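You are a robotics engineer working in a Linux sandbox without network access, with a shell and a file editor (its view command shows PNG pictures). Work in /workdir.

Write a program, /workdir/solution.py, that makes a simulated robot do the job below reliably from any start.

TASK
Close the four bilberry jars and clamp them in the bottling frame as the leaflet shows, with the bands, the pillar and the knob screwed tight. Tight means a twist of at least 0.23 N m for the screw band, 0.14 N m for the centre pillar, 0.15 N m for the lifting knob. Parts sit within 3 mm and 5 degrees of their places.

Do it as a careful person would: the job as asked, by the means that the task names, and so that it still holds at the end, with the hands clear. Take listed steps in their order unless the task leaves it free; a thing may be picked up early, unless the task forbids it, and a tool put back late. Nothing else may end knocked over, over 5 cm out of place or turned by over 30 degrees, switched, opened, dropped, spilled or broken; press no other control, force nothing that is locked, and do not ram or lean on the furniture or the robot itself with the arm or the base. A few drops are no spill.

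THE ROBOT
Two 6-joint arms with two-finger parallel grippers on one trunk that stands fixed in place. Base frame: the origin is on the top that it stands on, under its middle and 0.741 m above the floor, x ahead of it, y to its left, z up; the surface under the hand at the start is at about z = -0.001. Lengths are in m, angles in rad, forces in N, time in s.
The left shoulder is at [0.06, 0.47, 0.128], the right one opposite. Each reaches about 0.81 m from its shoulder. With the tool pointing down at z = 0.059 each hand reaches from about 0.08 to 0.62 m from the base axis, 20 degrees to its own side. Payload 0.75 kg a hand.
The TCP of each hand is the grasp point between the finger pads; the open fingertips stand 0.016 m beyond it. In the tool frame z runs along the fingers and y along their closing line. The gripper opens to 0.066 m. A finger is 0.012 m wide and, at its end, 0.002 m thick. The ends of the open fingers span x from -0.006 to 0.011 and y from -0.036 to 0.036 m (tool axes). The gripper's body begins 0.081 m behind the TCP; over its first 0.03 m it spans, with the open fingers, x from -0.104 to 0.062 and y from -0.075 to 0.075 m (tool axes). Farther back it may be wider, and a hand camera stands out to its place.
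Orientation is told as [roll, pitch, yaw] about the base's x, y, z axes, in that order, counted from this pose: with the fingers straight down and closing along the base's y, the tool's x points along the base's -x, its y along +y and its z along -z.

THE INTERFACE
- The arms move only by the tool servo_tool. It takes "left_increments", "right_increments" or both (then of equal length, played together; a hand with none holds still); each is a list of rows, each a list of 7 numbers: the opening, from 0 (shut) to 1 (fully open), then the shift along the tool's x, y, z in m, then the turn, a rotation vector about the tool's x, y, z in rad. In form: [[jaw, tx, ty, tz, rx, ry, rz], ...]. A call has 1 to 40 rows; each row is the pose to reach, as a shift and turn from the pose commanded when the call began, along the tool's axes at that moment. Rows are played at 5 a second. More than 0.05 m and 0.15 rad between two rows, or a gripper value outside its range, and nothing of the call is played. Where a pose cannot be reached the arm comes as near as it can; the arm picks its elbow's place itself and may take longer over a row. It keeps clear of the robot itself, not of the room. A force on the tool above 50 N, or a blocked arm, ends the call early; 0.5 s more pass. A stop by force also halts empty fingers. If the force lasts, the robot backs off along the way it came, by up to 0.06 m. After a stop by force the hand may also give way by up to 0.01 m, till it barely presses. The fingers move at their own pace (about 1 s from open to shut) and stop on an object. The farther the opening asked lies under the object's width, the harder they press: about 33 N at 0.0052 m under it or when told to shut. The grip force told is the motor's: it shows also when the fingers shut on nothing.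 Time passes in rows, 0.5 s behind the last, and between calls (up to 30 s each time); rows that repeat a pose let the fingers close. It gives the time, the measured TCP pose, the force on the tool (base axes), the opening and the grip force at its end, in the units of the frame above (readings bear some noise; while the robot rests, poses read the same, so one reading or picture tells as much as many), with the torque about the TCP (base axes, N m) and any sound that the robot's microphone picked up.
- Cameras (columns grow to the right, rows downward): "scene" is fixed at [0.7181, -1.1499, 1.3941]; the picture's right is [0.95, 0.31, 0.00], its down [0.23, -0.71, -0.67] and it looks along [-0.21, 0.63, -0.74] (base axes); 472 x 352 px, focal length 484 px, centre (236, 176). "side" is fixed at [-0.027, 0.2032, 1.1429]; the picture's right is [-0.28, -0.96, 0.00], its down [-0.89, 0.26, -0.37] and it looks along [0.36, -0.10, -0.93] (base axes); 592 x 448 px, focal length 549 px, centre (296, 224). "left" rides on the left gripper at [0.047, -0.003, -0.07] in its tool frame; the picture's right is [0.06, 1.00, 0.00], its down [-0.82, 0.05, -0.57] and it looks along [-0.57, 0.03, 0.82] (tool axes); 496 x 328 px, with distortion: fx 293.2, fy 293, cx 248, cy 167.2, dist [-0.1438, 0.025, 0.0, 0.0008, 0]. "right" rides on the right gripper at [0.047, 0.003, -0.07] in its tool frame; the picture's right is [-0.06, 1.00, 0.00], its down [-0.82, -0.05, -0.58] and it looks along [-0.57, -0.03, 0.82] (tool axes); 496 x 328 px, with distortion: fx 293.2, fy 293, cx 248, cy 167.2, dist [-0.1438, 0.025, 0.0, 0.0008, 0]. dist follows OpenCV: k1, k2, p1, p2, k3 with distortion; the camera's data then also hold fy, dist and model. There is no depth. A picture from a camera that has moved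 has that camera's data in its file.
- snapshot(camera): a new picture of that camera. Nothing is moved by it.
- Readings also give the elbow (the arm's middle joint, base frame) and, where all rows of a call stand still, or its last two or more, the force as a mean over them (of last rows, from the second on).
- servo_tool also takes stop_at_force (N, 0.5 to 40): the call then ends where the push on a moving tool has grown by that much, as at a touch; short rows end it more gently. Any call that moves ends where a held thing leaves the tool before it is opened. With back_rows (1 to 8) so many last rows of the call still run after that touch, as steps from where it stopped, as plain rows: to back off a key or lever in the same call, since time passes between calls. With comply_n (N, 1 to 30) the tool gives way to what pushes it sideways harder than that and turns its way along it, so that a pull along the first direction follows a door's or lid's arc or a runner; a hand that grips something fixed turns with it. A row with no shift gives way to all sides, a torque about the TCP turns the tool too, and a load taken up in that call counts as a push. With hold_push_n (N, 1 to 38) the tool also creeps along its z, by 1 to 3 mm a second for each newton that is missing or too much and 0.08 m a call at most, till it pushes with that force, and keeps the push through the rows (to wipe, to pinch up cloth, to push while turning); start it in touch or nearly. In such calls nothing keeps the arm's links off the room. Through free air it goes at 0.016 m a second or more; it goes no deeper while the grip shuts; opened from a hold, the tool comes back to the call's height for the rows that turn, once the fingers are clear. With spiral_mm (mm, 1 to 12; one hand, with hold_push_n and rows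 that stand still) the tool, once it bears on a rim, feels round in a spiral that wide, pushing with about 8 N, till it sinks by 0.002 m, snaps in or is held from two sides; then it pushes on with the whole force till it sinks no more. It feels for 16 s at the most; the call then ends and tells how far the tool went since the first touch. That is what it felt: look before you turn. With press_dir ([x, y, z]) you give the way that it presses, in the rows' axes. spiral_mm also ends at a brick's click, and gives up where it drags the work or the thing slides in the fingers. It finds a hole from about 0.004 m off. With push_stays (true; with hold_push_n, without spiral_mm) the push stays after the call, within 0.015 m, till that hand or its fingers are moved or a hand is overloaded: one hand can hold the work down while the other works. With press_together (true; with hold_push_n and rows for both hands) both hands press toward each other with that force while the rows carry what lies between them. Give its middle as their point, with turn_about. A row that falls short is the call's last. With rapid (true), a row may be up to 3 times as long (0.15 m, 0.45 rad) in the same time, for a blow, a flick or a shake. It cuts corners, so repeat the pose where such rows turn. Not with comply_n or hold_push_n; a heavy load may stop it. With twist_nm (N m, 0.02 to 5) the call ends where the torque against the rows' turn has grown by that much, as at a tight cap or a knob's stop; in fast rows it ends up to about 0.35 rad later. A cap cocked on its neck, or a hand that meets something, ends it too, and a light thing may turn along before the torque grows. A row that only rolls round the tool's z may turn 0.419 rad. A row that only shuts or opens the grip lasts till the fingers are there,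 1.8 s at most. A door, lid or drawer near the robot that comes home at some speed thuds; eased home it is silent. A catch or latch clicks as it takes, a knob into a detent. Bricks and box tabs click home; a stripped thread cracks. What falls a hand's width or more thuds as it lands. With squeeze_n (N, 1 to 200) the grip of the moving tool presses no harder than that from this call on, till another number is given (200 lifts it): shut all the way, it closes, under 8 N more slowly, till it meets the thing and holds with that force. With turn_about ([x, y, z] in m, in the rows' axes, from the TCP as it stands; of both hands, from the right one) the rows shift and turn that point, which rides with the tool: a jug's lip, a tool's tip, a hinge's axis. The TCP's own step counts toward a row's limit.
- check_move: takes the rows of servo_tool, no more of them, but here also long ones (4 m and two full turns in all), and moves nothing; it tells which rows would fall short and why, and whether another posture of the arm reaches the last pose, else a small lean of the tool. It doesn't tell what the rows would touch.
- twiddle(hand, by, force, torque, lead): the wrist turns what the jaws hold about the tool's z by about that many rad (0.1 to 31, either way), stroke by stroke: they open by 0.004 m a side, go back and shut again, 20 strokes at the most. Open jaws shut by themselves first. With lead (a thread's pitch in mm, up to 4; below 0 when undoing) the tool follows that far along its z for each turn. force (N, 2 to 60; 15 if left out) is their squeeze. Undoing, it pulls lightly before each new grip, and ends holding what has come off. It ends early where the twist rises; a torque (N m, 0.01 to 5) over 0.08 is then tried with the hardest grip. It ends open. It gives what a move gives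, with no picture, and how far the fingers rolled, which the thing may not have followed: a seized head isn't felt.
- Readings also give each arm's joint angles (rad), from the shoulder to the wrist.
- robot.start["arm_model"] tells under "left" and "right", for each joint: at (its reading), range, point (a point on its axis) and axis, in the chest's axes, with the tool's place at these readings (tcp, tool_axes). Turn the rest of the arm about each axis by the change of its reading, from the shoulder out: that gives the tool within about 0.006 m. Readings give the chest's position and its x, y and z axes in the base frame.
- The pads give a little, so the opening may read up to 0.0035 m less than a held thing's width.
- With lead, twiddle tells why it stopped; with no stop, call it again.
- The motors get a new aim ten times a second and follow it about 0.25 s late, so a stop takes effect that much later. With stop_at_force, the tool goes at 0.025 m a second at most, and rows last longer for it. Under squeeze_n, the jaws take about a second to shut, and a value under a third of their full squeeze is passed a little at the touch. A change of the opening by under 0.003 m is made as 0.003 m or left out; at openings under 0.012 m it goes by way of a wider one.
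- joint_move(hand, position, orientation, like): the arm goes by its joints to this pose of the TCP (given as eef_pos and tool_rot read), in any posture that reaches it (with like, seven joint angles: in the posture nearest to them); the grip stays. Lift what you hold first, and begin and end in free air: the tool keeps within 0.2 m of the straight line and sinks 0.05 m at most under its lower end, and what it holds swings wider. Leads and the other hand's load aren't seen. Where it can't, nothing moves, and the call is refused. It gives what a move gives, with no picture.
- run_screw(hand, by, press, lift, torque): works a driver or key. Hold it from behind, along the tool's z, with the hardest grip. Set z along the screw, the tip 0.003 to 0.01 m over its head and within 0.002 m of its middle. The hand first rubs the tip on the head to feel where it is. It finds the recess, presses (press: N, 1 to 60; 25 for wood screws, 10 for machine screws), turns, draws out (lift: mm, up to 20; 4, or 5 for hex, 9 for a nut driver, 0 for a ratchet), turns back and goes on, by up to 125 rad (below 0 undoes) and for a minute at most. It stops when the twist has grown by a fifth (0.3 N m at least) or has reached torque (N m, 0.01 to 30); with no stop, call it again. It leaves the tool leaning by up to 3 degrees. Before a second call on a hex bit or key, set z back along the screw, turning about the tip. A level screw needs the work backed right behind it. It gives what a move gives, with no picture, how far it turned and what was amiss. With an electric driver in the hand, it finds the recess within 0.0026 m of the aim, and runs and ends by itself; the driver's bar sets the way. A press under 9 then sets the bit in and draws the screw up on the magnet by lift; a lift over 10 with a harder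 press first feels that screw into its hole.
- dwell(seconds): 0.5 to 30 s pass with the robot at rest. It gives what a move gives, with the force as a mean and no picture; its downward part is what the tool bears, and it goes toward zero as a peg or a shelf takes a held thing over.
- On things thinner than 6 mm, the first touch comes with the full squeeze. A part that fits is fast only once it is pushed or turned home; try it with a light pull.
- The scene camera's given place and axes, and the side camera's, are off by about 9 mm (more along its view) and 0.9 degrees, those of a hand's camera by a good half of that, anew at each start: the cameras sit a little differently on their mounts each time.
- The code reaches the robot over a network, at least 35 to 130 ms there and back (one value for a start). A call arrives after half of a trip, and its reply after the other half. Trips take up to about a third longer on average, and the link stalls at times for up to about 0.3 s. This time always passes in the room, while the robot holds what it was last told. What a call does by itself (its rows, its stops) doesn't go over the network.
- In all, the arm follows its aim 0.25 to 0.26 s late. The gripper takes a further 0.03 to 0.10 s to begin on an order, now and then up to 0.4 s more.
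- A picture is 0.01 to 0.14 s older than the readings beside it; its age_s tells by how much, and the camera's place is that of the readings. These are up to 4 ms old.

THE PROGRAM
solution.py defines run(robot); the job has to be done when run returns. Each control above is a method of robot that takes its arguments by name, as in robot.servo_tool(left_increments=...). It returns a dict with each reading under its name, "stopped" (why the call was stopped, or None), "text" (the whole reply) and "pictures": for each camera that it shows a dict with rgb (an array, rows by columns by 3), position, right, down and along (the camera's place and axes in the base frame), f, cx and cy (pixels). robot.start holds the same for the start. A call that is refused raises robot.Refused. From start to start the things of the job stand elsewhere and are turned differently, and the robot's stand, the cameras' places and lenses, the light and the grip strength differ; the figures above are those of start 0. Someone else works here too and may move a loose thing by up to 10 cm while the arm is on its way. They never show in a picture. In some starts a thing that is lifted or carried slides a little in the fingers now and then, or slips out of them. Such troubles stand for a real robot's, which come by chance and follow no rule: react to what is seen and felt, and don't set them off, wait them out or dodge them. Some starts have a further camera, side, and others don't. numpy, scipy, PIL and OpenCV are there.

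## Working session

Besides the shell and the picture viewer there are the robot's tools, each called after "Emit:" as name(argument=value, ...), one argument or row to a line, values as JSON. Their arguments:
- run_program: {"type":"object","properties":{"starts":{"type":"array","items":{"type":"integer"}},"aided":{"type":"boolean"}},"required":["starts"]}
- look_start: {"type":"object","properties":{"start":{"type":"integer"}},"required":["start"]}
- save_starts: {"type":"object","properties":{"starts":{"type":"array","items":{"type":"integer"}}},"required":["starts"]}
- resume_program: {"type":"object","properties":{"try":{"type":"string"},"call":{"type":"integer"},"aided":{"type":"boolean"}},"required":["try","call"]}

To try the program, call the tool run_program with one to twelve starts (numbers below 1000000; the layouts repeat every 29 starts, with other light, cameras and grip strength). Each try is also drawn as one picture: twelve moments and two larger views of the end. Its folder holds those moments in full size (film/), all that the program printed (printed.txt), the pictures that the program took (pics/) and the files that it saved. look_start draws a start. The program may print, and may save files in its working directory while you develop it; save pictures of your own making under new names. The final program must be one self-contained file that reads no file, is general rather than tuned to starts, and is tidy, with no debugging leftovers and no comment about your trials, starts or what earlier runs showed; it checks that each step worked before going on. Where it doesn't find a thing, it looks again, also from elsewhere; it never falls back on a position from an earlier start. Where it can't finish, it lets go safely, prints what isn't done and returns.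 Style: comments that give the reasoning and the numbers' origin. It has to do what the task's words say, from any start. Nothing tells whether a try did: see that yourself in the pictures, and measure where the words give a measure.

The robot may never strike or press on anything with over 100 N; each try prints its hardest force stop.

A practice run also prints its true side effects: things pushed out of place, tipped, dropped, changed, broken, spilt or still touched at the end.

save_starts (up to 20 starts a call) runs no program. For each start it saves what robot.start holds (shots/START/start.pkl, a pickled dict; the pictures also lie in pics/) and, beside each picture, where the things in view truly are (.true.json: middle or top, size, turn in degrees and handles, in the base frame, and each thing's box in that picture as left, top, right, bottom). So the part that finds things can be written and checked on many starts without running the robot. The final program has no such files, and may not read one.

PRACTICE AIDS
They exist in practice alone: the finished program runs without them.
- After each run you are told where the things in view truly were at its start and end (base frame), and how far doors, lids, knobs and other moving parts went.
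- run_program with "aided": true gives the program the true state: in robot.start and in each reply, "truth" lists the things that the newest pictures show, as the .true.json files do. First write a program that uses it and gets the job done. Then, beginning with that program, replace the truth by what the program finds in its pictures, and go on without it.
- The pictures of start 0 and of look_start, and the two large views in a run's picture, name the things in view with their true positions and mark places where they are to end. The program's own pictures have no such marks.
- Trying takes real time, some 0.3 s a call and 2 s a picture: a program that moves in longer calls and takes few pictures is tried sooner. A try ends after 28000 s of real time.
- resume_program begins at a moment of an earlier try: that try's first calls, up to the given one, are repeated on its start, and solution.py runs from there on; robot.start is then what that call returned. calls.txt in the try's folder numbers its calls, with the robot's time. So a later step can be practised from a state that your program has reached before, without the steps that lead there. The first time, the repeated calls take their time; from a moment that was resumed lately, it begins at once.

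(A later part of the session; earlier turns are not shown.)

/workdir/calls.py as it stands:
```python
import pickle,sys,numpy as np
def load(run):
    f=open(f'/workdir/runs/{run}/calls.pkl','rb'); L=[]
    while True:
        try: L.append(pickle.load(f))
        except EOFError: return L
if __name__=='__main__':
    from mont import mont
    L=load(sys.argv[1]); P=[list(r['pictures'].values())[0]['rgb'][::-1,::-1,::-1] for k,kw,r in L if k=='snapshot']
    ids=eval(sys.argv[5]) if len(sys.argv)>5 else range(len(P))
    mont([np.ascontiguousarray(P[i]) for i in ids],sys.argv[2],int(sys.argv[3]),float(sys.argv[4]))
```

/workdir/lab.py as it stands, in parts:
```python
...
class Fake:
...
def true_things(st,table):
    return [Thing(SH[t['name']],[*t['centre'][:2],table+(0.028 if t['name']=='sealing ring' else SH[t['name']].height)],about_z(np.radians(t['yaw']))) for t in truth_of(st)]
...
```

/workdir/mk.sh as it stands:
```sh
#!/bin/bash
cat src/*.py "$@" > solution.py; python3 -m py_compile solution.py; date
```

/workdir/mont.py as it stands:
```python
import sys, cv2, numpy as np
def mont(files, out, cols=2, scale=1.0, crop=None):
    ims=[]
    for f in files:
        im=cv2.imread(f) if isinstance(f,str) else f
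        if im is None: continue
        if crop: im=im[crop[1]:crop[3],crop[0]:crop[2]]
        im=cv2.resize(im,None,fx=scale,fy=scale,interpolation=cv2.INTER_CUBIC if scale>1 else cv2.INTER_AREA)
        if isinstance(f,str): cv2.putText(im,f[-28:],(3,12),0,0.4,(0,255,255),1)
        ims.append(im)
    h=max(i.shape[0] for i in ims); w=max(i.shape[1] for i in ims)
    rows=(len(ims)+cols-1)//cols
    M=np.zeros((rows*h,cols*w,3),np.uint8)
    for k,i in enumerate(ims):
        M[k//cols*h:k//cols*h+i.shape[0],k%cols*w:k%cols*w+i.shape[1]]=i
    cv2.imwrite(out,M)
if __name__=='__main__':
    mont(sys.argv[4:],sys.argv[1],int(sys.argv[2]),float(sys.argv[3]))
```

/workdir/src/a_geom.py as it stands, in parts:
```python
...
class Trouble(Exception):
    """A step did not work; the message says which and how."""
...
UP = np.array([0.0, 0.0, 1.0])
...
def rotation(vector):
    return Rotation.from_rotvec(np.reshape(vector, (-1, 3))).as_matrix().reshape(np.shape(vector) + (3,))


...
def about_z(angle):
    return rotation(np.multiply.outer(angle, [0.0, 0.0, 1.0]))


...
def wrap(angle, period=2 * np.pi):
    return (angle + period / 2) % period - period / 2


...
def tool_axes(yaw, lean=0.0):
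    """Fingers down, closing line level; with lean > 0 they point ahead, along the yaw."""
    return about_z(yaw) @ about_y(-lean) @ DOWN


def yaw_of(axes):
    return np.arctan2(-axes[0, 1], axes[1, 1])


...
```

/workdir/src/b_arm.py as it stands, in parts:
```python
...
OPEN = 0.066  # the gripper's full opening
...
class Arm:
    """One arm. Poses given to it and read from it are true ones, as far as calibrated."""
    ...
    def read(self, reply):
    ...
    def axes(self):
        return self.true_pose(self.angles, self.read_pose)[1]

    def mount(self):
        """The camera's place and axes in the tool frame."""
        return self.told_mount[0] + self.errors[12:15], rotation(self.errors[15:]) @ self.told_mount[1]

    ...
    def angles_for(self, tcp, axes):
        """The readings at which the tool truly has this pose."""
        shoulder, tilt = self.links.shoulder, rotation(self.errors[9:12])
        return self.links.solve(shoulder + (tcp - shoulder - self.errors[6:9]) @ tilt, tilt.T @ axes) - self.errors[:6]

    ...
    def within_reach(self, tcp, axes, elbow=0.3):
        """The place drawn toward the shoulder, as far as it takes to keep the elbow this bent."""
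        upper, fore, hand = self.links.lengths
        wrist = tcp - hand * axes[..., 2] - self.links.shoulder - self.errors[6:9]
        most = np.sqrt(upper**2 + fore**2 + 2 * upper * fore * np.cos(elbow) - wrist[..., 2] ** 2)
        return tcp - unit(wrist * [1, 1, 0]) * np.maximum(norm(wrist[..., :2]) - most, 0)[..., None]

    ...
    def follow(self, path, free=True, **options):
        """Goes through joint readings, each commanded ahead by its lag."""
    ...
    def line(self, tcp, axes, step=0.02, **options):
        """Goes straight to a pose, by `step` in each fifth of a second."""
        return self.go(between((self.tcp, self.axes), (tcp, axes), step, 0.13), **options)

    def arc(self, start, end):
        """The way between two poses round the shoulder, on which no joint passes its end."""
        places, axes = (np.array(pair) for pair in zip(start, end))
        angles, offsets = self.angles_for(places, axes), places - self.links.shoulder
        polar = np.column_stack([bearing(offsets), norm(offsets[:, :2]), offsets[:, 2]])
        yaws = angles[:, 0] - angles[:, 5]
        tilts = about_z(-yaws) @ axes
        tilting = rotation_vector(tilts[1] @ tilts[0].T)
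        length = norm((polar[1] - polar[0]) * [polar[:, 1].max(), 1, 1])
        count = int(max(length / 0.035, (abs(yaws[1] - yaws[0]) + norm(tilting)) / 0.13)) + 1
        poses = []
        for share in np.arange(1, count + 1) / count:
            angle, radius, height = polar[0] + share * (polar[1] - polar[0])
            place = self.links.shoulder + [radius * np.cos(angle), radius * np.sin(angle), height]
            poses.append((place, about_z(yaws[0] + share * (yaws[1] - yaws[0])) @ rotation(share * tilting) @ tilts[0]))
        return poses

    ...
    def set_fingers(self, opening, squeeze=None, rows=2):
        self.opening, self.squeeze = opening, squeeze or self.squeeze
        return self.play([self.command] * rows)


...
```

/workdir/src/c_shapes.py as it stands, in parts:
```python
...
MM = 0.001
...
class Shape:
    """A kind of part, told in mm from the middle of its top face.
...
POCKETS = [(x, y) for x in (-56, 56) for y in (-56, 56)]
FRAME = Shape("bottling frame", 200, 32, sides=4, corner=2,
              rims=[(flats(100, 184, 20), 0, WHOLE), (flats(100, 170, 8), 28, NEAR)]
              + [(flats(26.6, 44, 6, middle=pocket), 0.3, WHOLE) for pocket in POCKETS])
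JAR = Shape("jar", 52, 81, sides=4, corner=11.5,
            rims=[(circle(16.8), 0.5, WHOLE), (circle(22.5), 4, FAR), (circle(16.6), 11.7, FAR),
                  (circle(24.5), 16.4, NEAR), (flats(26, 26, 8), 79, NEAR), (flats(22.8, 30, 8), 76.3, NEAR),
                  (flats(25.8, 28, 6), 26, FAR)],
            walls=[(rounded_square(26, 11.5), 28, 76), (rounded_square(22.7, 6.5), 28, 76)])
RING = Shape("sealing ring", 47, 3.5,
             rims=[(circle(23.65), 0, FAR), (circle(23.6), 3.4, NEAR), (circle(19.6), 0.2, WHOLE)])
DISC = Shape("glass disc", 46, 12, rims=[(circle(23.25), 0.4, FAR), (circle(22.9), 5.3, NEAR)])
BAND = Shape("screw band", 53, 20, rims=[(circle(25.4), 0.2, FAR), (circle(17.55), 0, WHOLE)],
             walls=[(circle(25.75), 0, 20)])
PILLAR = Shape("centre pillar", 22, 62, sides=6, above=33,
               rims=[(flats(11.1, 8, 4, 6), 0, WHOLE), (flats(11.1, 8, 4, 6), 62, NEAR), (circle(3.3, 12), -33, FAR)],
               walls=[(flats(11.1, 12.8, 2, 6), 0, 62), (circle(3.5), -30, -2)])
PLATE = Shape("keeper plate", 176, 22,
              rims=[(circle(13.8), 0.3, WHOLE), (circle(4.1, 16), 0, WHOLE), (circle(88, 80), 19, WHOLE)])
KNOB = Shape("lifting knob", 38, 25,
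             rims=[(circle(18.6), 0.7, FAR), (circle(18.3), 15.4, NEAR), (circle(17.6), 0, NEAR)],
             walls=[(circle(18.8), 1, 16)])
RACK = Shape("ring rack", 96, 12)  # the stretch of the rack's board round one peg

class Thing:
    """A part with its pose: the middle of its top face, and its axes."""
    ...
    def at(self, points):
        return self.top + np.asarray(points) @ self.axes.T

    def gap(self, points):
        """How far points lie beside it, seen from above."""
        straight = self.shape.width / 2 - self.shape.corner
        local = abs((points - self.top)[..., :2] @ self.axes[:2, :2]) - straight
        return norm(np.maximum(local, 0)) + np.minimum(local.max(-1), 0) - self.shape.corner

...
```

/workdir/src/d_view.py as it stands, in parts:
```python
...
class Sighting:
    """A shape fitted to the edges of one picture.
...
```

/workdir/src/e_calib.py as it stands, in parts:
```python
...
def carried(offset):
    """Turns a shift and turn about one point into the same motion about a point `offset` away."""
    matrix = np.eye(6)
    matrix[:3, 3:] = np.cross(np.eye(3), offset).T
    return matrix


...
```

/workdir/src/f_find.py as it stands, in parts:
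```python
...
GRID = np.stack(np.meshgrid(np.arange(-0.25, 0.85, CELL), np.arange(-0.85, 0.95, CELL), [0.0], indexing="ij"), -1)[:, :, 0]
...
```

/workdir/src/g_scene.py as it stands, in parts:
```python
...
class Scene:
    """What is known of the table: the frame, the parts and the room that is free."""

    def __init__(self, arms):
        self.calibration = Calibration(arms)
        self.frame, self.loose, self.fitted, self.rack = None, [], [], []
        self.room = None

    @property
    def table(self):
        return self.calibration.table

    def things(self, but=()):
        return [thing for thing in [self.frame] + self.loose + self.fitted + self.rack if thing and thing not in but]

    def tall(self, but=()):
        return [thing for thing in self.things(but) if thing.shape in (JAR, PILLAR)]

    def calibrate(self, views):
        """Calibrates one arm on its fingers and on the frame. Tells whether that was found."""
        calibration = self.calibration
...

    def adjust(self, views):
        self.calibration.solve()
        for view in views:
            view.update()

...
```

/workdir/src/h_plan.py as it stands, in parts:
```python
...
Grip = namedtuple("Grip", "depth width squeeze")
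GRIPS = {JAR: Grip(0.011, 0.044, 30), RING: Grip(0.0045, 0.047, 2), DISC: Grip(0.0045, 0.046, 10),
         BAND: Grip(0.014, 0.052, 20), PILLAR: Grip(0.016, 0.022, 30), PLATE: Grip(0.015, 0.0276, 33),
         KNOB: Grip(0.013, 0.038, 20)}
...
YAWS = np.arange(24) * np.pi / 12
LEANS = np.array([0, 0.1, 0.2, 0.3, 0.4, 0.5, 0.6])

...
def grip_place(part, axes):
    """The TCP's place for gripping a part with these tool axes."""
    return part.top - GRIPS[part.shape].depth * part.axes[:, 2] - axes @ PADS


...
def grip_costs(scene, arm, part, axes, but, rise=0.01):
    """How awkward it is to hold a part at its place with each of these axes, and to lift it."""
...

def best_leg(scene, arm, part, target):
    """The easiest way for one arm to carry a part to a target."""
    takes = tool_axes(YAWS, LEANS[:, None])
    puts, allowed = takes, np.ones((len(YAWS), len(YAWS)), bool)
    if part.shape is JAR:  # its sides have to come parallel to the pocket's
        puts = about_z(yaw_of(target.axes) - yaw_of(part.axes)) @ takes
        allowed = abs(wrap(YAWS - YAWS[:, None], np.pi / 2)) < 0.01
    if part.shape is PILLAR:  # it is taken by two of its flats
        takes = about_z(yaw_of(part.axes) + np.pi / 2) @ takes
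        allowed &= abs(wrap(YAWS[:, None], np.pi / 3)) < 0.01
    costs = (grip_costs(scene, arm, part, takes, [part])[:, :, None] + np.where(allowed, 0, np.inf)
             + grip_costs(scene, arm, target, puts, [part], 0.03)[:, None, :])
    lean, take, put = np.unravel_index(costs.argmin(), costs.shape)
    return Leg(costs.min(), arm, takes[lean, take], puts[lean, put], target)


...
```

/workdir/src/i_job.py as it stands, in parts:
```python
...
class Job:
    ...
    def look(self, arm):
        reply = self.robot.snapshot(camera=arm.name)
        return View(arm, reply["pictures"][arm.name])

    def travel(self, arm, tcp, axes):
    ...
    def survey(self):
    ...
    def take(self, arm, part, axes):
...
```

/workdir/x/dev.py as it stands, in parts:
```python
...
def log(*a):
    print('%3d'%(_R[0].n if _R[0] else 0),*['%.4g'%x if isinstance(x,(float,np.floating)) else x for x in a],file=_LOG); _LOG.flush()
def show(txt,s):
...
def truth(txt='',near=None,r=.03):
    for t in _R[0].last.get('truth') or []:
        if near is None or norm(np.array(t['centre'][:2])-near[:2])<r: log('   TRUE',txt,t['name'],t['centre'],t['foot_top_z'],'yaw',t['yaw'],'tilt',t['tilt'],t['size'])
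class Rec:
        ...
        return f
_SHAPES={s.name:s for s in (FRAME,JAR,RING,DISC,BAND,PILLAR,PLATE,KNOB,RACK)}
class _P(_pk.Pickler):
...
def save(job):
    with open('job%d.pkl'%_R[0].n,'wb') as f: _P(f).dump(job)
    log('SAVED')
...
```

```bash
cd /workdir && for s in 1 2 5; do echo == $s; cut -c1-130 runs/010_start$s/log.txt; done
```

```text
== 1
 48 SAVED
 51 SEE 1 take jar sup 0.79 seen 1.00 d [0.12 0.27 0.29] [ 0.06  0.03 24.96]
 52   at [-0.26  2.78 -1.74]
 53 SEE 2 take jar sup 0.79 seen 1.00 d [-0.11 -0.22  0.14] [  0.07   0.   -25.78]
 54   at [-2.56  1.51 -0.76]
 55   at [-0.32  0.64  0.73] [ 1.5 -0.5  3.9]
 56   shut [-0.11  0.3   1.41] [-1.3 -0.2  3.3] 0.0446 22.4
 56    TRUE  bilberry jar [0.396, 0.354, 0.036] [-0.005, 0.076] yaw -115 tilt 0 [0.052, 0.052, 0.081]
 57 wait [0. 0. 0.] 0.0446 23.1 [-1.8  1.7  3.2]
 58 0.005 [-1.2   0.53  0.58] 0.0446 23.5 [-0.2  1.3 -6.5]
 59 0.012 [-2.53  2.04  4.88] 0.0446 23.3 [ 0.4 -0.5 -9.3]
 60 0.02 [-0.91 -0.47 18.57] 0.0446 22.7 [ 1.3  0.  -6.8]
 61 0.03 [ 1.37  0.66 29.91] 0.0446 23.4 [ 0.  -0.2 -8.6]
 62 0.05 [-0.03  0.19 48.01] 0.0446 23.2 [ 1.   0.2 -7.4]
 63 0.07 [ 0.78 -0.2  69.95] 0.0446 23 [ 1.1 -0.3 -7.6]
 64    TRUE  bilberry jar [0.397, 0.354, 0.105] [0.065, 0.146] yaw -115 tilt 0 [0.052, 0.052, 0.081]
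 64 SEE 3 held jar sup 0.82 seen 0.92 d [-0.1   0.5  -0.01] [ 5.68 -8.81 -9.22]
 68 SEE 4 take jar sup 0.76 seen 1.00 d [-3.86 -0.87 -0.06] [ 0.2  -0.03 31.84]
 69   at [-1.63  3.4  -3.15]
 70 SEE 5 take jar sup 0.77 seen 1.00 d [-0.01  0.3  -0.02] [ -0.11  -0.04 -25.05]
 71   at [-1.72  1.31 -1.7 ]
 72   at [-0.87  0.7  -0.56] [1.8 0.1 3.7]
 73   shut [-1.   -0.17 -0.3 ] [-1.  -0.4  3.6] 0.0443 23.1
 73    TRUE  bilberry jar [0.399, 0.352, 0.036] [-0.005, 0.076] yaw -116 tilt 0 [0.052, 0.052, 0.081]
 74 wait [0. 0. 0.] 0.0443 23 [-0.2 -0.1  4.3]
 75 0.005 [-0.5   0.59  2.35] 0.0443 23.2 [ 1.4 -0.9 -6.7]
 76 0.012 [-0.1   0.55 11.08] 0.0443 22.9 [ 0.5  0.5 -7.4]
 77 0.02 [-0.61  0.91 19.87] 0.0443 23.3 [ 1.7 -1.2 -7.5]
 78 0.03 [ 0.09  0.38 29.16] 0.0443 22.7 [ 1.1  0.5 -7.2]
 79 0.05 [-0.12  0.38 49.12] 0.0443 22.1 [ 0.6 -0.3 -7.4]
 80 0.07 [-0.6  -0.89 70.42] 0.0443 23.3 [ 0.7 -1.4 -7.6]
 81    TRUE  bilberry jar [0.399, 0.351, 0.106] [0.065, 0.147] yaw -116 tilt 0 [0.052, 0.052, 0.081]
 81 SEE 6 held jar sup 0.81 seen 0.93 d [-0.1   0.52 -0.21] [ 7.83 -8.46 24.61]
 85 SEE 7 take jar sup 0.78 seen 1.00 d [-1.02  1.32 -0.23] [ 0.08  0.01 12.09]
 86   at [ 1.57  1.42 -1.73]
 87 SEE 8 take jar sup 0.79 seen 1.00 d [-0.03  0.16  0.18] [-0.01 -0.01 22.34]
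 88   at [ 1.2  -1.94  0.82]
 89   at [-0.55 -0.04  0.59] [-0.6 -1.1  4.2]
 90   shut [-0.3   0.1   1.45] [ 1.4 -2.2  6.5] 0.0443 22.5
 90    TRUE  bilberry jar [0.401, 0.354, 0.036] [-0.005, 0.076] yaw -116 tilt 0 [0.052, 0.052, 0.081]
 91 wait [0. 0. 0.] 0.0441 22.6 [ 0.9 -1.5  5.9]
 92 0.005 [ 1.39 -0.33  3.59] 0.0441 22.7 [-0.9  0.3 -7.6]
 93 0.012 [-0.31 -0.04 10.17] 0.0441 22.8 [ 1.3  0.6 -8. ]
 94 0.02 [-0.39 -1.04 18.53] 0.0441 22.6 [-0.4 -0.4 -8.6]
 95 0.03 [ 0.24  1.7  28.97] 0.0441 22.6 [ 0.1 -0.5 -8.2]
 96 0.05 [-0.21 -1.21 50.75] 0.0441 22.4 [-0.5 -0.8 -8.2]
 97 0.07 [-0.04  0.67 69.97] 0.0441 22.6 [ 0.5 -1.  -7.5]
 98    TRUE  bilberry jar [0.401, 0.354, 0.105] [0.065, 0.146] yaw -116 tilt 0 [0.052, 0.052, 0.081]
 98 SEE 9 held jar sup 0.76 seen 0.92 d [-0.23  0.53 -0.08] [ 4.26 -6.46 -3.71]
== 2
 48 SAVED
 51 SEE 1 take jar sup 0.84 seen 1.00 d [ 0.07 -0.18  0.88] [0.14 0.   1.48]
 52   at [-1.88  2.97  1.94]
 53 SEE 2 take jar sup 0.72 seen 0.90 d [ 0.24  0.13 -0.52] [ -1.47  -0.04 -14.47]
 54   at [-1.47 -1.33 -1.01]
 55   at [-0.01  0.47  0.46] [-0.7 -1.9  4.1]
 56   shut [-0.1   1.28  1.03] [-0.2 -1.1  7.2] 0.045 33.1
 56    TRUE  bilberry jar [0.138, 0.062, 0.031] [-0.009, 0.072] yaw 15 tilt 0 [0.052, 0.052, 0.081]
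 57 wait [0. 0. 0.] 0.045 32.7 [-0.1 -1.4  5.2]
 58 0.005 [1.06 0.95 2.69] 0.045 32.7 [-0.8  1.1 -6.2]
 59 0.012 [-0.46 -0.46  8.37] 0.045 33.2 [ 1.   1.2 -7.1]
 60 0.02 [ 0.64  1.33 18.77] 0.045 32.8 [-0.1 -0.1 -6.3]
 61 0.03 [ 0.47  1.1  28.05] 0.045 32.8 [ 0.5  0.6 -6.7]
 62 0.05 [ 0.37  0.15 49.61] 0.045 32.6 [ 0.6  0.3 -6.6]
 63 0.07 [ 0.01  0.59 69.7 ] 0.045 33.1 [ 0.1  0.6 -6.7]
 64    TRUE  bilberry jar [0.138, 0.063, 0.101] [0.061, 0.142] yaw 15 tilt 0 [0.052, 0.052, 0.081]
 64 SEE 3 held jar sup 0.74 seen 0.93 d [-0.06 -0.    0.09] [ 1.01 -3.59  2.2 ]
 68 SEE 4 take jar sup 0.76 seen 1.00 d [1.06 0.27 0.07] [ 3.05  0.08 29.07]
 69   at [-0.29 -0.33 -1.63]
 70 SEE 5 take jar sup 0.72 seen 0.97 d [-0.17 -0.26  0.08] [ 1.69 -0.04 16.05]
 71   at [-0.28  0.3   0.12]
 72   at [0.45 0.72 0.67] [-0.4 -1.4  3.5]
 73   shut [0.73 0.86 1.85] [-0.1 -0.8  2.7] 0.0451 32.7
 73    TRUE  bilberry jar [0.264, 0.19, 0.031] [-0.009, 0.072] yaw 161 tilt 0 [0.052, 0.052, 0.081]
 74 wait [0. 0. 0.] 0.0451 32.8 [-0.3 -0.4  2.3]
 75 0.005 [-0.56  0.92  1.89] 0.0451 33.2 [ 0.1  0.3 -6.7]
 76 0.012 [-0.09  0.74 11.19] 0.0451 32.7 [-0.1  0.5 -7.7]
 77 0.02 [ 1.39  1.25 19.28] 0.0451 33.2 [-0.1 -0.4 -7.6]
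 78 0.03 [-0.09  0.54 29.48] 0.0451 33.2 [ 0.4  0.8 -6.3]
 79 0.05 [ 0.62 -0.16 49.56] 0.0451 32.9 [-1.1 -0.6 -7.3]
 80 0.07 [ 0.14  0.35 69.84] 0.0451 33 [ 0.5  0.1 -6.4]
 81    TRUE  bilberry jar [0.264, 0.191, 0.102] [0.061, 0.142] yaw 161 tilt 0 [0.052, 0.052, 0.081]
 81 SEE 6 held jar sup 0.77 seen 0.94 d [ 0.15 -0.03 -0.34] [ 1.26 -3.66  5.06]
 85 SEE 7 take jar sup 0.18 seen 1.00 d [-5.49 -7.83  0.28] [ 1.66 -0.05 15.76]
== 5
 48 SAVED
 51 SEE 1 take jar sup 0.80 seen 1.00 d [1.19 0.57 0.45] [-0.03 -0.02 10.86]
 52   at [ 1.29  0.15 -0.43]
 53 SEE 2 take jar sup 0.78 seen 0.99 d [-0.04 -0.1  -0.61] [-0.    0.   -0.85]
 54   at [1.28 0.19 1.24]
 55   at [ 0.15 -0.52  0.22] [-0.4 -1.   3.7]
 56   shut [0.2  0.02 0.64] [-0.9  0.1  2.7] 0.044 23.9
 56    TRUE  bilberry jar [0.117, 0.165, 0.033] [-0.008, 0.073] yaw 148 tilt 0 [0.052, 0.052, 0.081]
 57 wait [0. 0. 0.] 0.044 24 [-0.9  0.2  3.7]
 58 0.005 [0.33 0.48 2.03] 0.044 23.2 [ 0.9 -0.5 -6.7]
 59 0.012 [0.3  0.54 8.77] 0.044 24.1 [ 0.1 -0.6 -8.1]
 60 0.02 [ 0.08 -0.41 19.08] 0.044 23.5 [-0.3 -1.  -6.2]
 61 0.03 [ 0.11 -0.33 29.32] 0.044 24 [-1.3 -0.4 -6.2]
 62 0.05 [ 0.18  0.02 49.24] 0.044 23.8 [ 0.5 -1.2 -6.8]
 63 0.07 [ 0.06 -0.06 69.75] 0.044 23.7 [ 0.5 -1.1 -6.3]
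 64    TRUE  bilberry jar [0.117, 0.165, 0.103] [0.062, 0.144] yaw 148 tilt 0 [0.052, 0.052, 0.081]
 64 SEE 3 held jar sup 0.77 seen 0.92 d [ 0.47 -0.12 -0.13] [ 2.04 -4.41 -9.72]
 68 SEE 4 take jar sup 0.77 seen 1.00 d [-0.7   0.97  0.34] [ -0.1    0.03 -16.04]
 69   at [-0.26 -0.77 -0.6 ]
 70 SEE 5 take jar sup 0.79 seen 0.99 d [ 0.68 -0.07  0.22] [-0.    0.02 12.02]
 71   at [-0.72 -0.49 -0.63]
 72   at [-0.34 -0.38 -0.03] [-0.5 -0.6  3.4]
 73   shut [ 0.22 -0.03  0.83] [-0.9  3.6  3.2] 0.0438 23.9
 73    TRUE  bilberry jar [0.118, 0.165, 0.033] [-0.008, 0.073] yaw 148 tilt 0 [0.052, 0.052, 0.081]
 74 wait [0. 0. 0.] 0.0437 23.8 [-0.6  3.8  2.5]
 75 0.005 [-0.4   0.4   2.89] 0.0437 23.8 [-0.5 -0.3 -7.5]
 76 0.012 [ 0.2   0.19 10.52] 0.0437 23.2 [ 1.7 -0.3 -7.5]
 77 0.02 [-1.15 -0.2  20.11] 0.0437 23.7 [ 0.6 -1.  -6.8]
 78 0.03 [-0.65 -0.4  29.06] 0.0437 24.1 [-0.1 -1.  -6.1]
 79 0.05 [ 0.51 -0.23 49.9 ] 0.0437 24.1 [-0.8 -1.2 -6.6]
 80 0.07 [-0.34 -0.07 69.48] 0.0437 23.9 [ 1.  -0.9 -6.6]
 81    TRUE  bilberry jar [0.117, 0.165, 0.103] [0.062, 0.144] yaw 148 tilt 0 [0.052, 0.052, 0.081]
 81 SEE 6 held jar sup 0.82 seen 0.93 d [ 0.14 -0.17 -0.8 ] [ -1.94  -0.64 -22.9 ]
 85 SEE 7 take jar sup 0.78 seen 1.00 d [ 0.42 -0.21  0.01] [ -0.09   0.02 -35.72]
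 86   at [ 0.06 -0.37 -1.  ]
 87 SEE 8 take jar sup 0.78 seen 0.99 d [-0.04 -0.03 -0.13] [-0.    0.   -0.19]
 88   at [-1.25  0.26 -0.72]
 89   at [ 0.09 -0.61  0.18] [ 0.4 -0.4  4.2]
 90   shut [ 0.23 -0.79  0.69] [0.3 0.2 2.9] 0.0438 24.2
 90    TRUE  bilberry jar [0.116, 0.165, 0.033] [-0.008, 0.073] yaw 150 tilt 0 [0.052, 0.052, 0.081]
 91 wait [0. 0. 0.] 0.0438 24 [0.4 1.  4.3]
 92 0.005 [-1.33 -0.85  3.98] 0.0438 23.6 [ 1.  -1.  -6.6]
 93 0.012 [ 0.03 -0.05  9.99] 0.0438 24 [-0.8  0.1 -6. ]
 94 0.02 [-0.97 -0.21 19.72] 0.0438 23.9 [ 0.3 -1.7 -5.7]
 95 0.03 [-0.08  0.33 29.2 ] 0.0438 24.3 [ 0.2 -1.1 -6.8]
 96 0.05 [ 0.4   0.23 51.25] 0.0401 0.1 [-0.5  0.  -5.3]
 97    [servo_tool] stopped in row 1 (left hand): the held thing left the tool; the commanded pose is now the measured one | stopp
 97 0.07 [ 0.81 -0.44 52.33] 0 14.6 [ 0.4 -2.2  1.2]
```

```bash
cd /workdir && ls runs/010_start5/film runs/010_start5/pics | tail -22; python3 calls.py 010_start5 tmp/a.png 2 1.3 "[-2,-1]"; python3 - <<'E'
from calls import load
L=load('010_start5')
for i in (96,97): print(L[i][2]['text'][:900]); print([k for k in L[i][2]])
print([t for t in L[98][2]['truth'] if 'jar' in t['name']])
E
```

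```text
055_right.json
055_right.png
057_right.json
057_right.png
061_left.json
061_left.png
064_left.json
064_left.png
077_left.json
077_left.png
082_left.json
082_left.png
084_left.json
084_left.png
097_left.json
097_left.png
102_left.json
102_left.png
104_left.json
104_left.png
117_left.json
117_left.png
time: 144.3
left_eef_pos: [0.1299, 0.1648, 0.1191]
left_tool_rot: [0.085, 0.03, -1.391]
left_wrist_force: [-0.5, 0.0, -5.3]
left_moment: [-0.23, 0.02, 0.02]
left_gripper_width: 0.0401
left_grasp_force: 0.1
left_joint angles: [1.4, -0.063, 0.0, 2.019, -0.091, 1.216, 0.04]
left_elbow: [0.0669, 0.43, 0.431]
right_eef_pos: [0.2541, -0.469, 0.2965]
right_tool_rot: [0.007, 0.136, -0.024]
right_wrist_force: [5.7, 0.4, 4.1]
right_moment: [0.02, -0.17, -0.01]
right_gripper_width: 0.066
right_grasp_force: 0.1
right_joint angles: [-0.005, -0.429, 0.0, 1.768, 0.01, 1.939, 0.021]
right_elbow: [-0.0109, -0.47, 0.4262]
left joints allow a turn about the tool's z of: [2.967, -2.967]
chest position: [-0.0001, -0.0, 0.128]
chest axes: [[1.0, 0.0, 0.0], [0.0, 1.0, 0.0], [0.0, 0.0, 1.0]]
['stopped', 'text', 'time', 'left_eef_pos', 'left_tool_rot', 'left_wrist_force', 'left_moment', 'left_gripper_width', 'left_grasp_force', 'left_joint angles', 'left_elbow', 'right_eef_pos', 'right_tool_rot', 'right_wrist_force', 'right_moment', 'right_gripper_width', 'right_grasp_force', 'right_joint angles', 'right_elbow', "left joints allow a turn about the tool's z of", 'chest position', 'chest axes', 'truth', 'pictures']
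time: 145.2
left_eef_pos: [0.1303, 0.1641, 0.1202]
left_tool_rot: [0.085, 0.026, -1.391]
left_wrist_force: [0.4, -2.2, 1.2]
left_moment: [0.18, 0.07, 0.01]
left_gripper_width: 0.0
left_grasp_force: 14.6
left_joint angles: [1.4, -0.063, 0.0, 2.016, -0.093, 1.218, 0.04]
left_elbow: [0.0669, 0.43, 0.431]
right_eef_pos: [0.2543, -0.469, 0.2966]
right_tool_rot: [0.007, 0.136, -0.024]
right_wrist_force: [1.5, -1.4, 2.9]
right_moment: [0.03, 0.16, 0.03]
right_gripper_width: 0.066
right_grasp_force: 0.1
right_joint angles: [-0.005, -0.429, 0.0, 1.768, 0.01, 1.939, 0.021]
right_elbow: [-0.0109, -0.47, 0.4262]
left joints allow a turn about the tool's z of: [2.967, -2.967]
chest position: [-0.0001, -0.0, 0.128]
chest axes: [[1.0, 0.0, 0.0], [0.0, 1.0, 0.0], [0.0, 0.0, 1.0]]
stopped in row 1 (left hand): the held thing left the tool; the commanded pose is now the measured one
['stopped', 'text', 'time', 'left_eef_pos', 'left_tool_rot', 'left_wrist_force', 'left_moment', 'left_gripper_width', 'left_grasp_force', 'left_joint angles', 'left_elbow', 'right_eef_pos', 'right_tool_rot', 'right_wrist_force', 'right_moment', 'right_gripper_width', 'right_grasp_force', 'right_joint angles', 'right_elbow', "left joints allow a turn about the tool's z of", 'chest position', 'chest axes', 'stopped in row 1 (left hand)', 'truth', 'pictures']
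[{'name': 'bilberry jar', 'centre': [0.145, 0.213, 0.018], 'size': [0.052, 0.052, 0.081], 'yaw': 125.0, 'tilt': 90, 'foot_top_z': [-0.008, 0.044]}, {'name': 'bilberry jar', 'centre': [0.334, 0.405, 0.033], 'size': [0.052, 0.052, 0.081], 'yaw': 160.0, 'tilt': 0, 'foot_top_z': [-0.008, 0.073]}, {'name': 'bilberry jar', 'centre': [0.131, -0.06, 0.033], 'size': [0.052, 0.052, 0.081], 'yaw': 126.0, 'tilt': 0, 'foot_top_z': [-0.008, 0.073]}, {'name': 'bilberry jar', 'centre': [0.404, 0.321, 0.033], 'size': [0.052, 0.052, 0.081], 'yaw': 90.0, 'tilt': 0, 'foot_top_z': [-0.008, 0.073]}]
```

View /workdir/tmp/a.png

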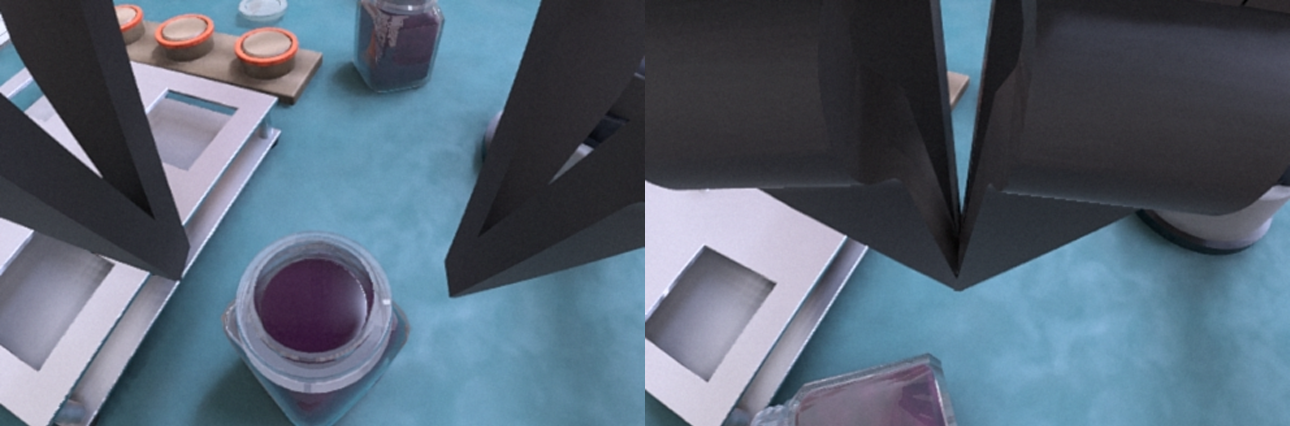

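```bash
cd /workdir && python3 - <<'E'
s=open('src/h_plan.py').read()
s=s.replace("JAR: Grip(0.011, 0.044, 30)","JAR: Grip(0.037, 0.052, 30)")
a=s.index("    takes = tool_axes(YAWS"); b=s.index("    lean, take, put = ")
s=s[:a]+'''    takes, puts = grip_axes(part), grip_axes(target, part.shape is JAR)
    costs = (grip_costs(scene, arm, part, takes, [part])[:, :, None]
             + grip_costs(scene, arm, target, puts, [part, scene.frame], 0.035 if part.shape in (JAR, PLATE) else 0.02)[:, None, :])
'''+s[b:]
s=s.replace('''def best_leg(''','''def grip_axes(part, by_flats=True):
    """The tool axes to choose from, by lean and yaw. What has flat sides is taken by two of them."""
    sides = part.shape.sides if by_flats else 0
    yaws = yaw_of(part.axes) + np.pi / 2 + np.arange(sides) * 2 * np.pi / sides if sides else YAWS
    return tool_axes(yaws, LEANS[:, None])


def best_leg(''')
s=s.replace("LEANS = np.array([0, 0.1, 0.2, 0.3, 0.4, 0.5, 0.6])","LEANS = np.arange(9) * 0.1")
open('src/h_plan.py','w').write(s)
E
cat > /tmp/p.py <<'E'
exec(open('lab.py').read())
def lean_of(R): return np.arccos(np.clip(-R[2,2],-1,1))
for st in range(29):
    rb=Fake(pickle.load(open(f'shots/{st}/start.pkl','rb'))); arms=[Arm(rb,n) for n in('left','right')]; S=Scene(arms); S.room=np.ones(GRID.shape[:2])
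    T=true_things(st,0); S.frame=[t for t in T if t.shape is FRAME][0]; S.loose=[t for t in T if t is not S.frame]; o=[]; t0=time.time()
    for sh,z in((JAR,.053),(RING,.0565),(DISC,.0615),(BAND,.07),(PLATE,.085)):
        P=[t for t in S.loose if t.shape is sh]; G=[Thing(sh,S.frame.at([x*MM,y*MM,z]),S.frame.axes) for x,y in (POCKETS if sh is not PLATE else [(0,0)])]
        L=[[min((best_leg(S,a,p,g) for a in arms),key=lambda l:l.cost) for g in G] for p in P]
        pm=min(itertools.permutations(range(len(G)),len(P)),key=lambda pm:sum(min(L[i][j].cost,1e3) for i,j in enumerate(pm)))
        o.append(' '.join('%s%d/%-3.0f'%(L[i][j].arm.name[0],round(10*lean_of(L[i][j].take)),L[i][j].cost) for i,j in enumerate(pm)))
        S.loose=[t for t in S.loose if t.shape is not sh]; S.fitted+=G
    print('%2d'%st,'| '.join(o))
print(time.time()-t0)
E
OMP_NUM_THREADS=1 python3 /tmp/p.py
```

```text
 0 l0/1   l0/0   l0/0   l2/1  | r2/5   r3/5   r0/3   r5/14 | r0/4   l0/4   r3/6   r3/6  | r3/7   r0/4  | l0/0  
 1 l0/0   l0/0   l0/0   l0/0  | l1/4   l2/5   r0/3   r2/4  | l0/5   r2/6   l4/8   r0/4  | r2/6   r0/5  | l0/0  
 2 r1/0   l0/0   l3/3   l0/0  | r1/3   r0/3   r4/8   r1/3  | r1/4   l4/11  l0/3   r0/3  | r0/4   r1/4  | l3/2  
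 3 l2/1   l0/0   l0/0   l4/4  | r0/3   r0/3   r1/3   r4/8  | r0/4   r0/4   r1/4   r4/13 | r0/5   r0/5  | l2/1  
 4 l0/0   l0/1   r0/0   l1/0  | l3/5   r0/3   r0/3   r3/6  | r4/7   r0/4   r0/3   l2/5  | r0/5   r0/4  | l0/0  
 5 l0/0   l0/0   l0/0   l0/0  | l0/3   l0/3   l1/5   r2/4  | r6/16  l2/6   r2/5   r3/7  | r3/8   r2/6  | l0/0  
 6 l0/0   l0/0   l1/0   l0/0  | l2/5   l3/8   r1/3   r3/6  | l1/4   r3/8   r1/4   r5/10 | r1/5   l3/8  | l0/0  
 7 l0/0   r0/3   l3/3   l0/0  | r0/4   r0/4   r3/6   r0/4  | r0/5   r0/4   l1/5   r0/4  | r0/5   r0/5  | l2/1  
 8 l1/1   l0/0   l0/0   l0/0  | l3/7   r1/3   r3/5   r4/9  | r3/7   r4/10  r1/4   r7/18 | r3/7   r1/4  | l0/0  
 9 l7/23  l0/0   l1/0   l0/0  | r0/3   r0/4   r3/7   r2/4  | l0/5   r0/4   r0/4   r2/6  | r0/5   r0/5  | l0/1  
10 l0/0   l0/0   l0/0   l0/0  | l2/5   r0/3   r1/4   r3/5  | l0/4   r0/4   r1/5   r2/6  | r1/6   r0/5  | l0/0  
11 l0/0   l0/0   l1/0   l0/0  | l3/9   r2/5   r0/4   r3/6  | r0/4   r3/7   l0/4   r2/6  | r0/5   r2/6  | l0/0  
12 r2/2   l0/0   l0/0   l0/0  | r3/5   r2/4   r0/3   r5/11 | r3/7   r2/5   r0/3   l5/17 | r2/5   r0/4  | l1/0  
13 l3/3   l0/0   l0/0   l0/0  | l3/6   r0/3   r0/3   r3/5  | r4/7   r3/5   r0/4   r0/3  | r0/4   r0/4  | l0/0  
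14 l0/0   l0/0   l3/3   l0/0  | l1/4   l2/8   r2/4   r1/3  | r2/5   r1/4   l0/6   r5/10 | r1/5   l0/8  | l0/0  
15 l1/0   l0/0   l0/0   l0/0  | l1/4   l3/6   r2/4   r5/11 | l0/5   l0/4   l1/5   r2/5  | r2/6   l3/8  | l0/0  
16 l0/0   l0/0   l0/0   l2/1  | l0/3   l2/4   r3/5   r2/4  | r3/6   l0/4   l5/12  r2/5  | r2/6   r3/7  | l0/0  
17 l0/0   l0/0   l3/4   l0/0  | l4/9   r4/8   r0/3   r3/7  | l1/5   r3/8   r0/4   r4/9  | r0/5   l0/6  | l0/0  
18 l0/0   l0/0   l0/0   l0/0  | l0/4   l2/5   r0/3   r1/4  | r4/10  l3/7   r0/4   r1/5  | r0/5   r1/6  | l0/0  
19 l6/13  l0/0   l0/0   l1/0  | l2/9   r2/5   r0/3   r3/6  | r3/7   l0/4   r0/4   r2/6  | r0/5   r2/6  | l0/0  
20 l0/0   l0/0   l4/6   l1/0  | r0/3   r4/7   r0/3   r2/5  | l0/10  r0/4   r0/4   r2/6  | r0/5   r0/5  | l1/1  
21 l0/0   l0/0   l0/0   l0/0  | l0/3   l0/3   l1/4   r3/5  | l1/4   r3/6   l7/18  r3/8  | r5/14  r3/7  | l0/0  
22 r1/1   l1/0   l0/0   l0/0  | r0/3   r5/12  r2/4   r4/7  | l0/4   r0/4   r2/5   l5/14 | r0/5   l0/11 | l1/0  
23 l4/7   l1/0   l0/0   l1/1  | r0/4   r4/10  r3/6   r1/4  | r0/4   l1/5   r3/7   r1/5  | r1/5   r0/5  | l2/1  
24 l0/0   l0/0   l0/0   l0/0  | l1/3   l2/4   r1/3   r2/5  | l5/11  r1/5   l0/4   r2/6  | r2/7   r1/5  | l0/0  
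25 l0/0   l0/0   l0/0   l2/2  | l3/7   r0/2   r4/7   r3/5  | l3/7   l1/4   r3/7   r0/3  | r0/4   r3/6  | l0/0  
26 l0/0   l4/6   l1/0   l1/0  | l4/10  r0/4   r4/8   r2/5  | r0/4   l3/7   r4/9   r2/6  | r0/5   r2/7  | l2/1  
27 l0/0   l1/0   l0/0   l0/0  | l0/11  l0/3   l0/3   l1/3  | l5/17  l5/13  l2/5   r3/5  | r3/7   r3/6  | l0/0  
28 l0/0   l0/0   l1/0   l0/0  | l0/3   l1/4   l3/8   r4/7  | l6/15  l5/15  r4/9   r4/8  | l4/9   r4/9  | l0/0  
1.8719573020935059
```

```bash
cd /workdir && python3 - <<'E'
s=open('src/c_shapes.py').read()
s=s.replace('''    def gap(self, points):''','''    def inside(self, other):
        """Another thing as told from this one."""
        return Thing(other.shape, (other.top - self.top) @ self.axes, self.axes.T @ other.axes)

    def outside(self, other):
        """The reverse of `inside`."""
        return Thing(other.shape, self.at(other.top), self.axes @ other.axes)

    def become(self, other):
        self.top, self.axes = other.top, other.axes

    def gap(self, points):''')
s=s.replace('''RACK = Shape(''','''SPOT = Shape("seat", 1, 1)  # a pocket's floor, or the foot of the frame's stud
RACK = Shape(''')
open('src/c_shapes.py','w').write(s)
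s=open('src/b_arm.py').read()
s=s.replace('''    def mount(self):''','''    @property
    def tool(self):
        return Thing(None, self.tcp, self.axes)

    def mount(self):''')
s=s.replace('''    def arc(self''','''    def stir(self, tcp, axes, point, radii, rows=3):
        """Goes to a pose within so many rows, while `point` circles with these radii, six rows
        a turn. The wrist alone does the circling: the large joints have too much friction."""
        jacobian = carried(point - self.tcp) @ self.links.jacobian(self.angles + self.errors[:6])
        wrist = np.linalg.inv(jacobian[[0, 1, 5], 3:])
        count = np.arange(1, len(radii) + 1)
        path = self.angles + np.minimum(count / rows, 1)[:, None] * (self.angles_for(tcp, axes) - self.angles)
        path[:, 3:] += np.array(radii)[:, None] * about_z(count * np.pi / 3)[..., 0] @ wrist.T
        return self.follow(path, free=False)

    def arc(self''')
open('src/b_arm.py','w').write(s)
s=open('src/g_scene.py').read()
s=s.replace('''    def adjust(self, views):''','''    def follow_frame(self, view, others=()):
        """Takes the frame, and all on it, to be where this view shows it."""
        level = Thing(FRAME, [*self.frame.top[:2], self.table + FRAME.height], about_z(yaw_of(self.frame.axes)))
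        sighting = Sighting(view, level, [0.002, 0.002, 0.001, 0.003, 0.003, 0.01], [*self.tall(), *others])
        show('frame', sighting)
        if sighting.support > 0.6:
            for thing in self.fitted:
                thing.become(sighting.thing.outside(self.frame.inside(thing)))
            self.frame.become(sighting.thing)
        return sighting.support > 0.6

    def adjust(self, views):''')
open('src/g_scene.py','w').write(s)
s=open('x/dev.py').read()
s=s.replace("KNOB,RACK)","KNOB,RACK,SPOT)")
open('x/dev.py','w').write(s)
E
cat > x/e6.py <<'E'
# rise of the top over the one below, depth of entry
FIT={JAR:(.081,.028),RING:(.0035,.002),DISC:(.005,.007),BAND:(.0015+.006,.010),PILLAR:(.062+.008,.004),PLATE:(.022,.033),KNOB:(.025+.006,.004)}
def seat_of(below,shape): return Thing(shape,below.top+FIT[shape][0]*UP,below.axes)
def put(job,leg,below,release=True):
    S=job.scene; a=leg.arm; sh=a.held.shape; entry=FIT[sh][1]
    st=job.travel(a,grip_place(seat_of(below,sh),leg.put)+(entry+.012)*UP,leg.put); log('carried',a.width,a.grip,a.force)
    if st: v=job.look(a); truth(); raise Trouble('slip')
    v=job.look(a)
    s=Sighting(v,a.tool.outside(a.held),[.002,.0005,.001,.005,.04,.005],axes=v.tool); show('held',s); a.held=a.tool.inside(s.thing); log('held',a.held.top*1e3)
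    S.follow_frame(v,[s.thing]); T=seat_of(below,sh)
    def pose(rise):
        R=leg.put; R=rotation(np.cross((R@a.held.axes)[:,2],S.frame.axes[:,2]))@R
        if sh is JAR: R=about_z(wrap(yaw_of(S.frame.axes)-yaw_of(R@a.held.axes),np.pi/2))@R
        return T.top+rise*UP-R@a.held.top,R
    def where(txt):
        h=a.tool.outside(a.held); d=h.at([0,0,-sh.height])-T.at([0,0,-sh.height]); log('  ',txt,d@about_z(yaw_of(a.axes))*1e3,'tilt',h.axes[:2,2]*1e3,'F',a.force,a.moment,'w',a.width); return d[2]
    where('hover'); a.line(*pose(entry+.003),step=.005); where('near')
    foot=T.at([0,0,entry-sh.height]); dz=min(.004,entry+.001)
    a.line(*pose(entry-dz),step=.003,free=False); z=where('try')
    for r in (.0015,.003):
        if z>entry-dz+.0015: a.stir(*pose(entry-dz),foot,list(np.linspace(r/3,r,18))+[r/2,0]); z=where('stir')
    a.stir(*pose(-.002),foot,[.0005]*(3+int(entry/.004))+[0],3+int(entry/.004)); where('down')
    if not release: return T,pose,where
    a.set_fingers(min(a.width+.012,OPEN)); where('open')
    a.line(a.within_reach(a.tcp+(GRIPS[sh].depth+.02)*UP,a.axes),a.axes); a.opening=OPEN
    v=job.look(a); truth('',T.top); S.follow_frame(v,[T]); s=Sighting(v,seat_of(below,sh),[.001,.001,.002,.01,.01,.02],S.tall() if sh is JAR else []); show('set',s)
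    S.fitted.append(s.thing); return s.thing
def stage(job,sh,tops,release=True):
    S=job.scene; todo=list(range(len(tops)))
    while todo:
        P=[t for t in S.loose if t.shape is sh]
        if not P: break
        L=[[min((best_leg(S,a,p,seat_of(tops[g],sh)) for a in job.arms),key=lambda l:l.cost) for g in todo] for p in P]
        pm=min(itertools.permutations(range(len(todo)),len(P)),key=lambda pm:sum(min(L[i][j].cost,1e3) for i,j in enumerate(pm)))
        i,j=(max if sh is JAR else min)(enumerate(pm),key=lambda e:L[e[0]][e[1]].cost); leg=L[i][j]
        log('=====',sh.name,leg.arm.name,'lean',np.arccos(np.clip(-leg.take[2,2],-1,1)),'cost',leg.cost)
        try:
            job.take(leg.arm,P[i],leg.take); tops[todo[j]]=put(job,leg,tops[todo[j]]); todo.pop(j)
        except Trouble as e:
            log('TROUBLE',e)
            if P[i] in S.loose: S.loose.remove(P[i])
        save(job)
E
cat > x/r.py <<'E'
def run(robot):
    job=Job(Rec(robot)); job.survey(); S=job.scene
    job.tops=[S.frame.outside(Thing(SPOT,[x*MM,y*MM,-.028])) for x,y in POCKETS]; S.fitted+=job.tops; save(job)
    stage(job,JAR,job.tops)
E
./mk.sh x/dev.py x/e6.py x/r.py
```

```text
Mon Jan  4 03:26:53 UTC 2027
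```

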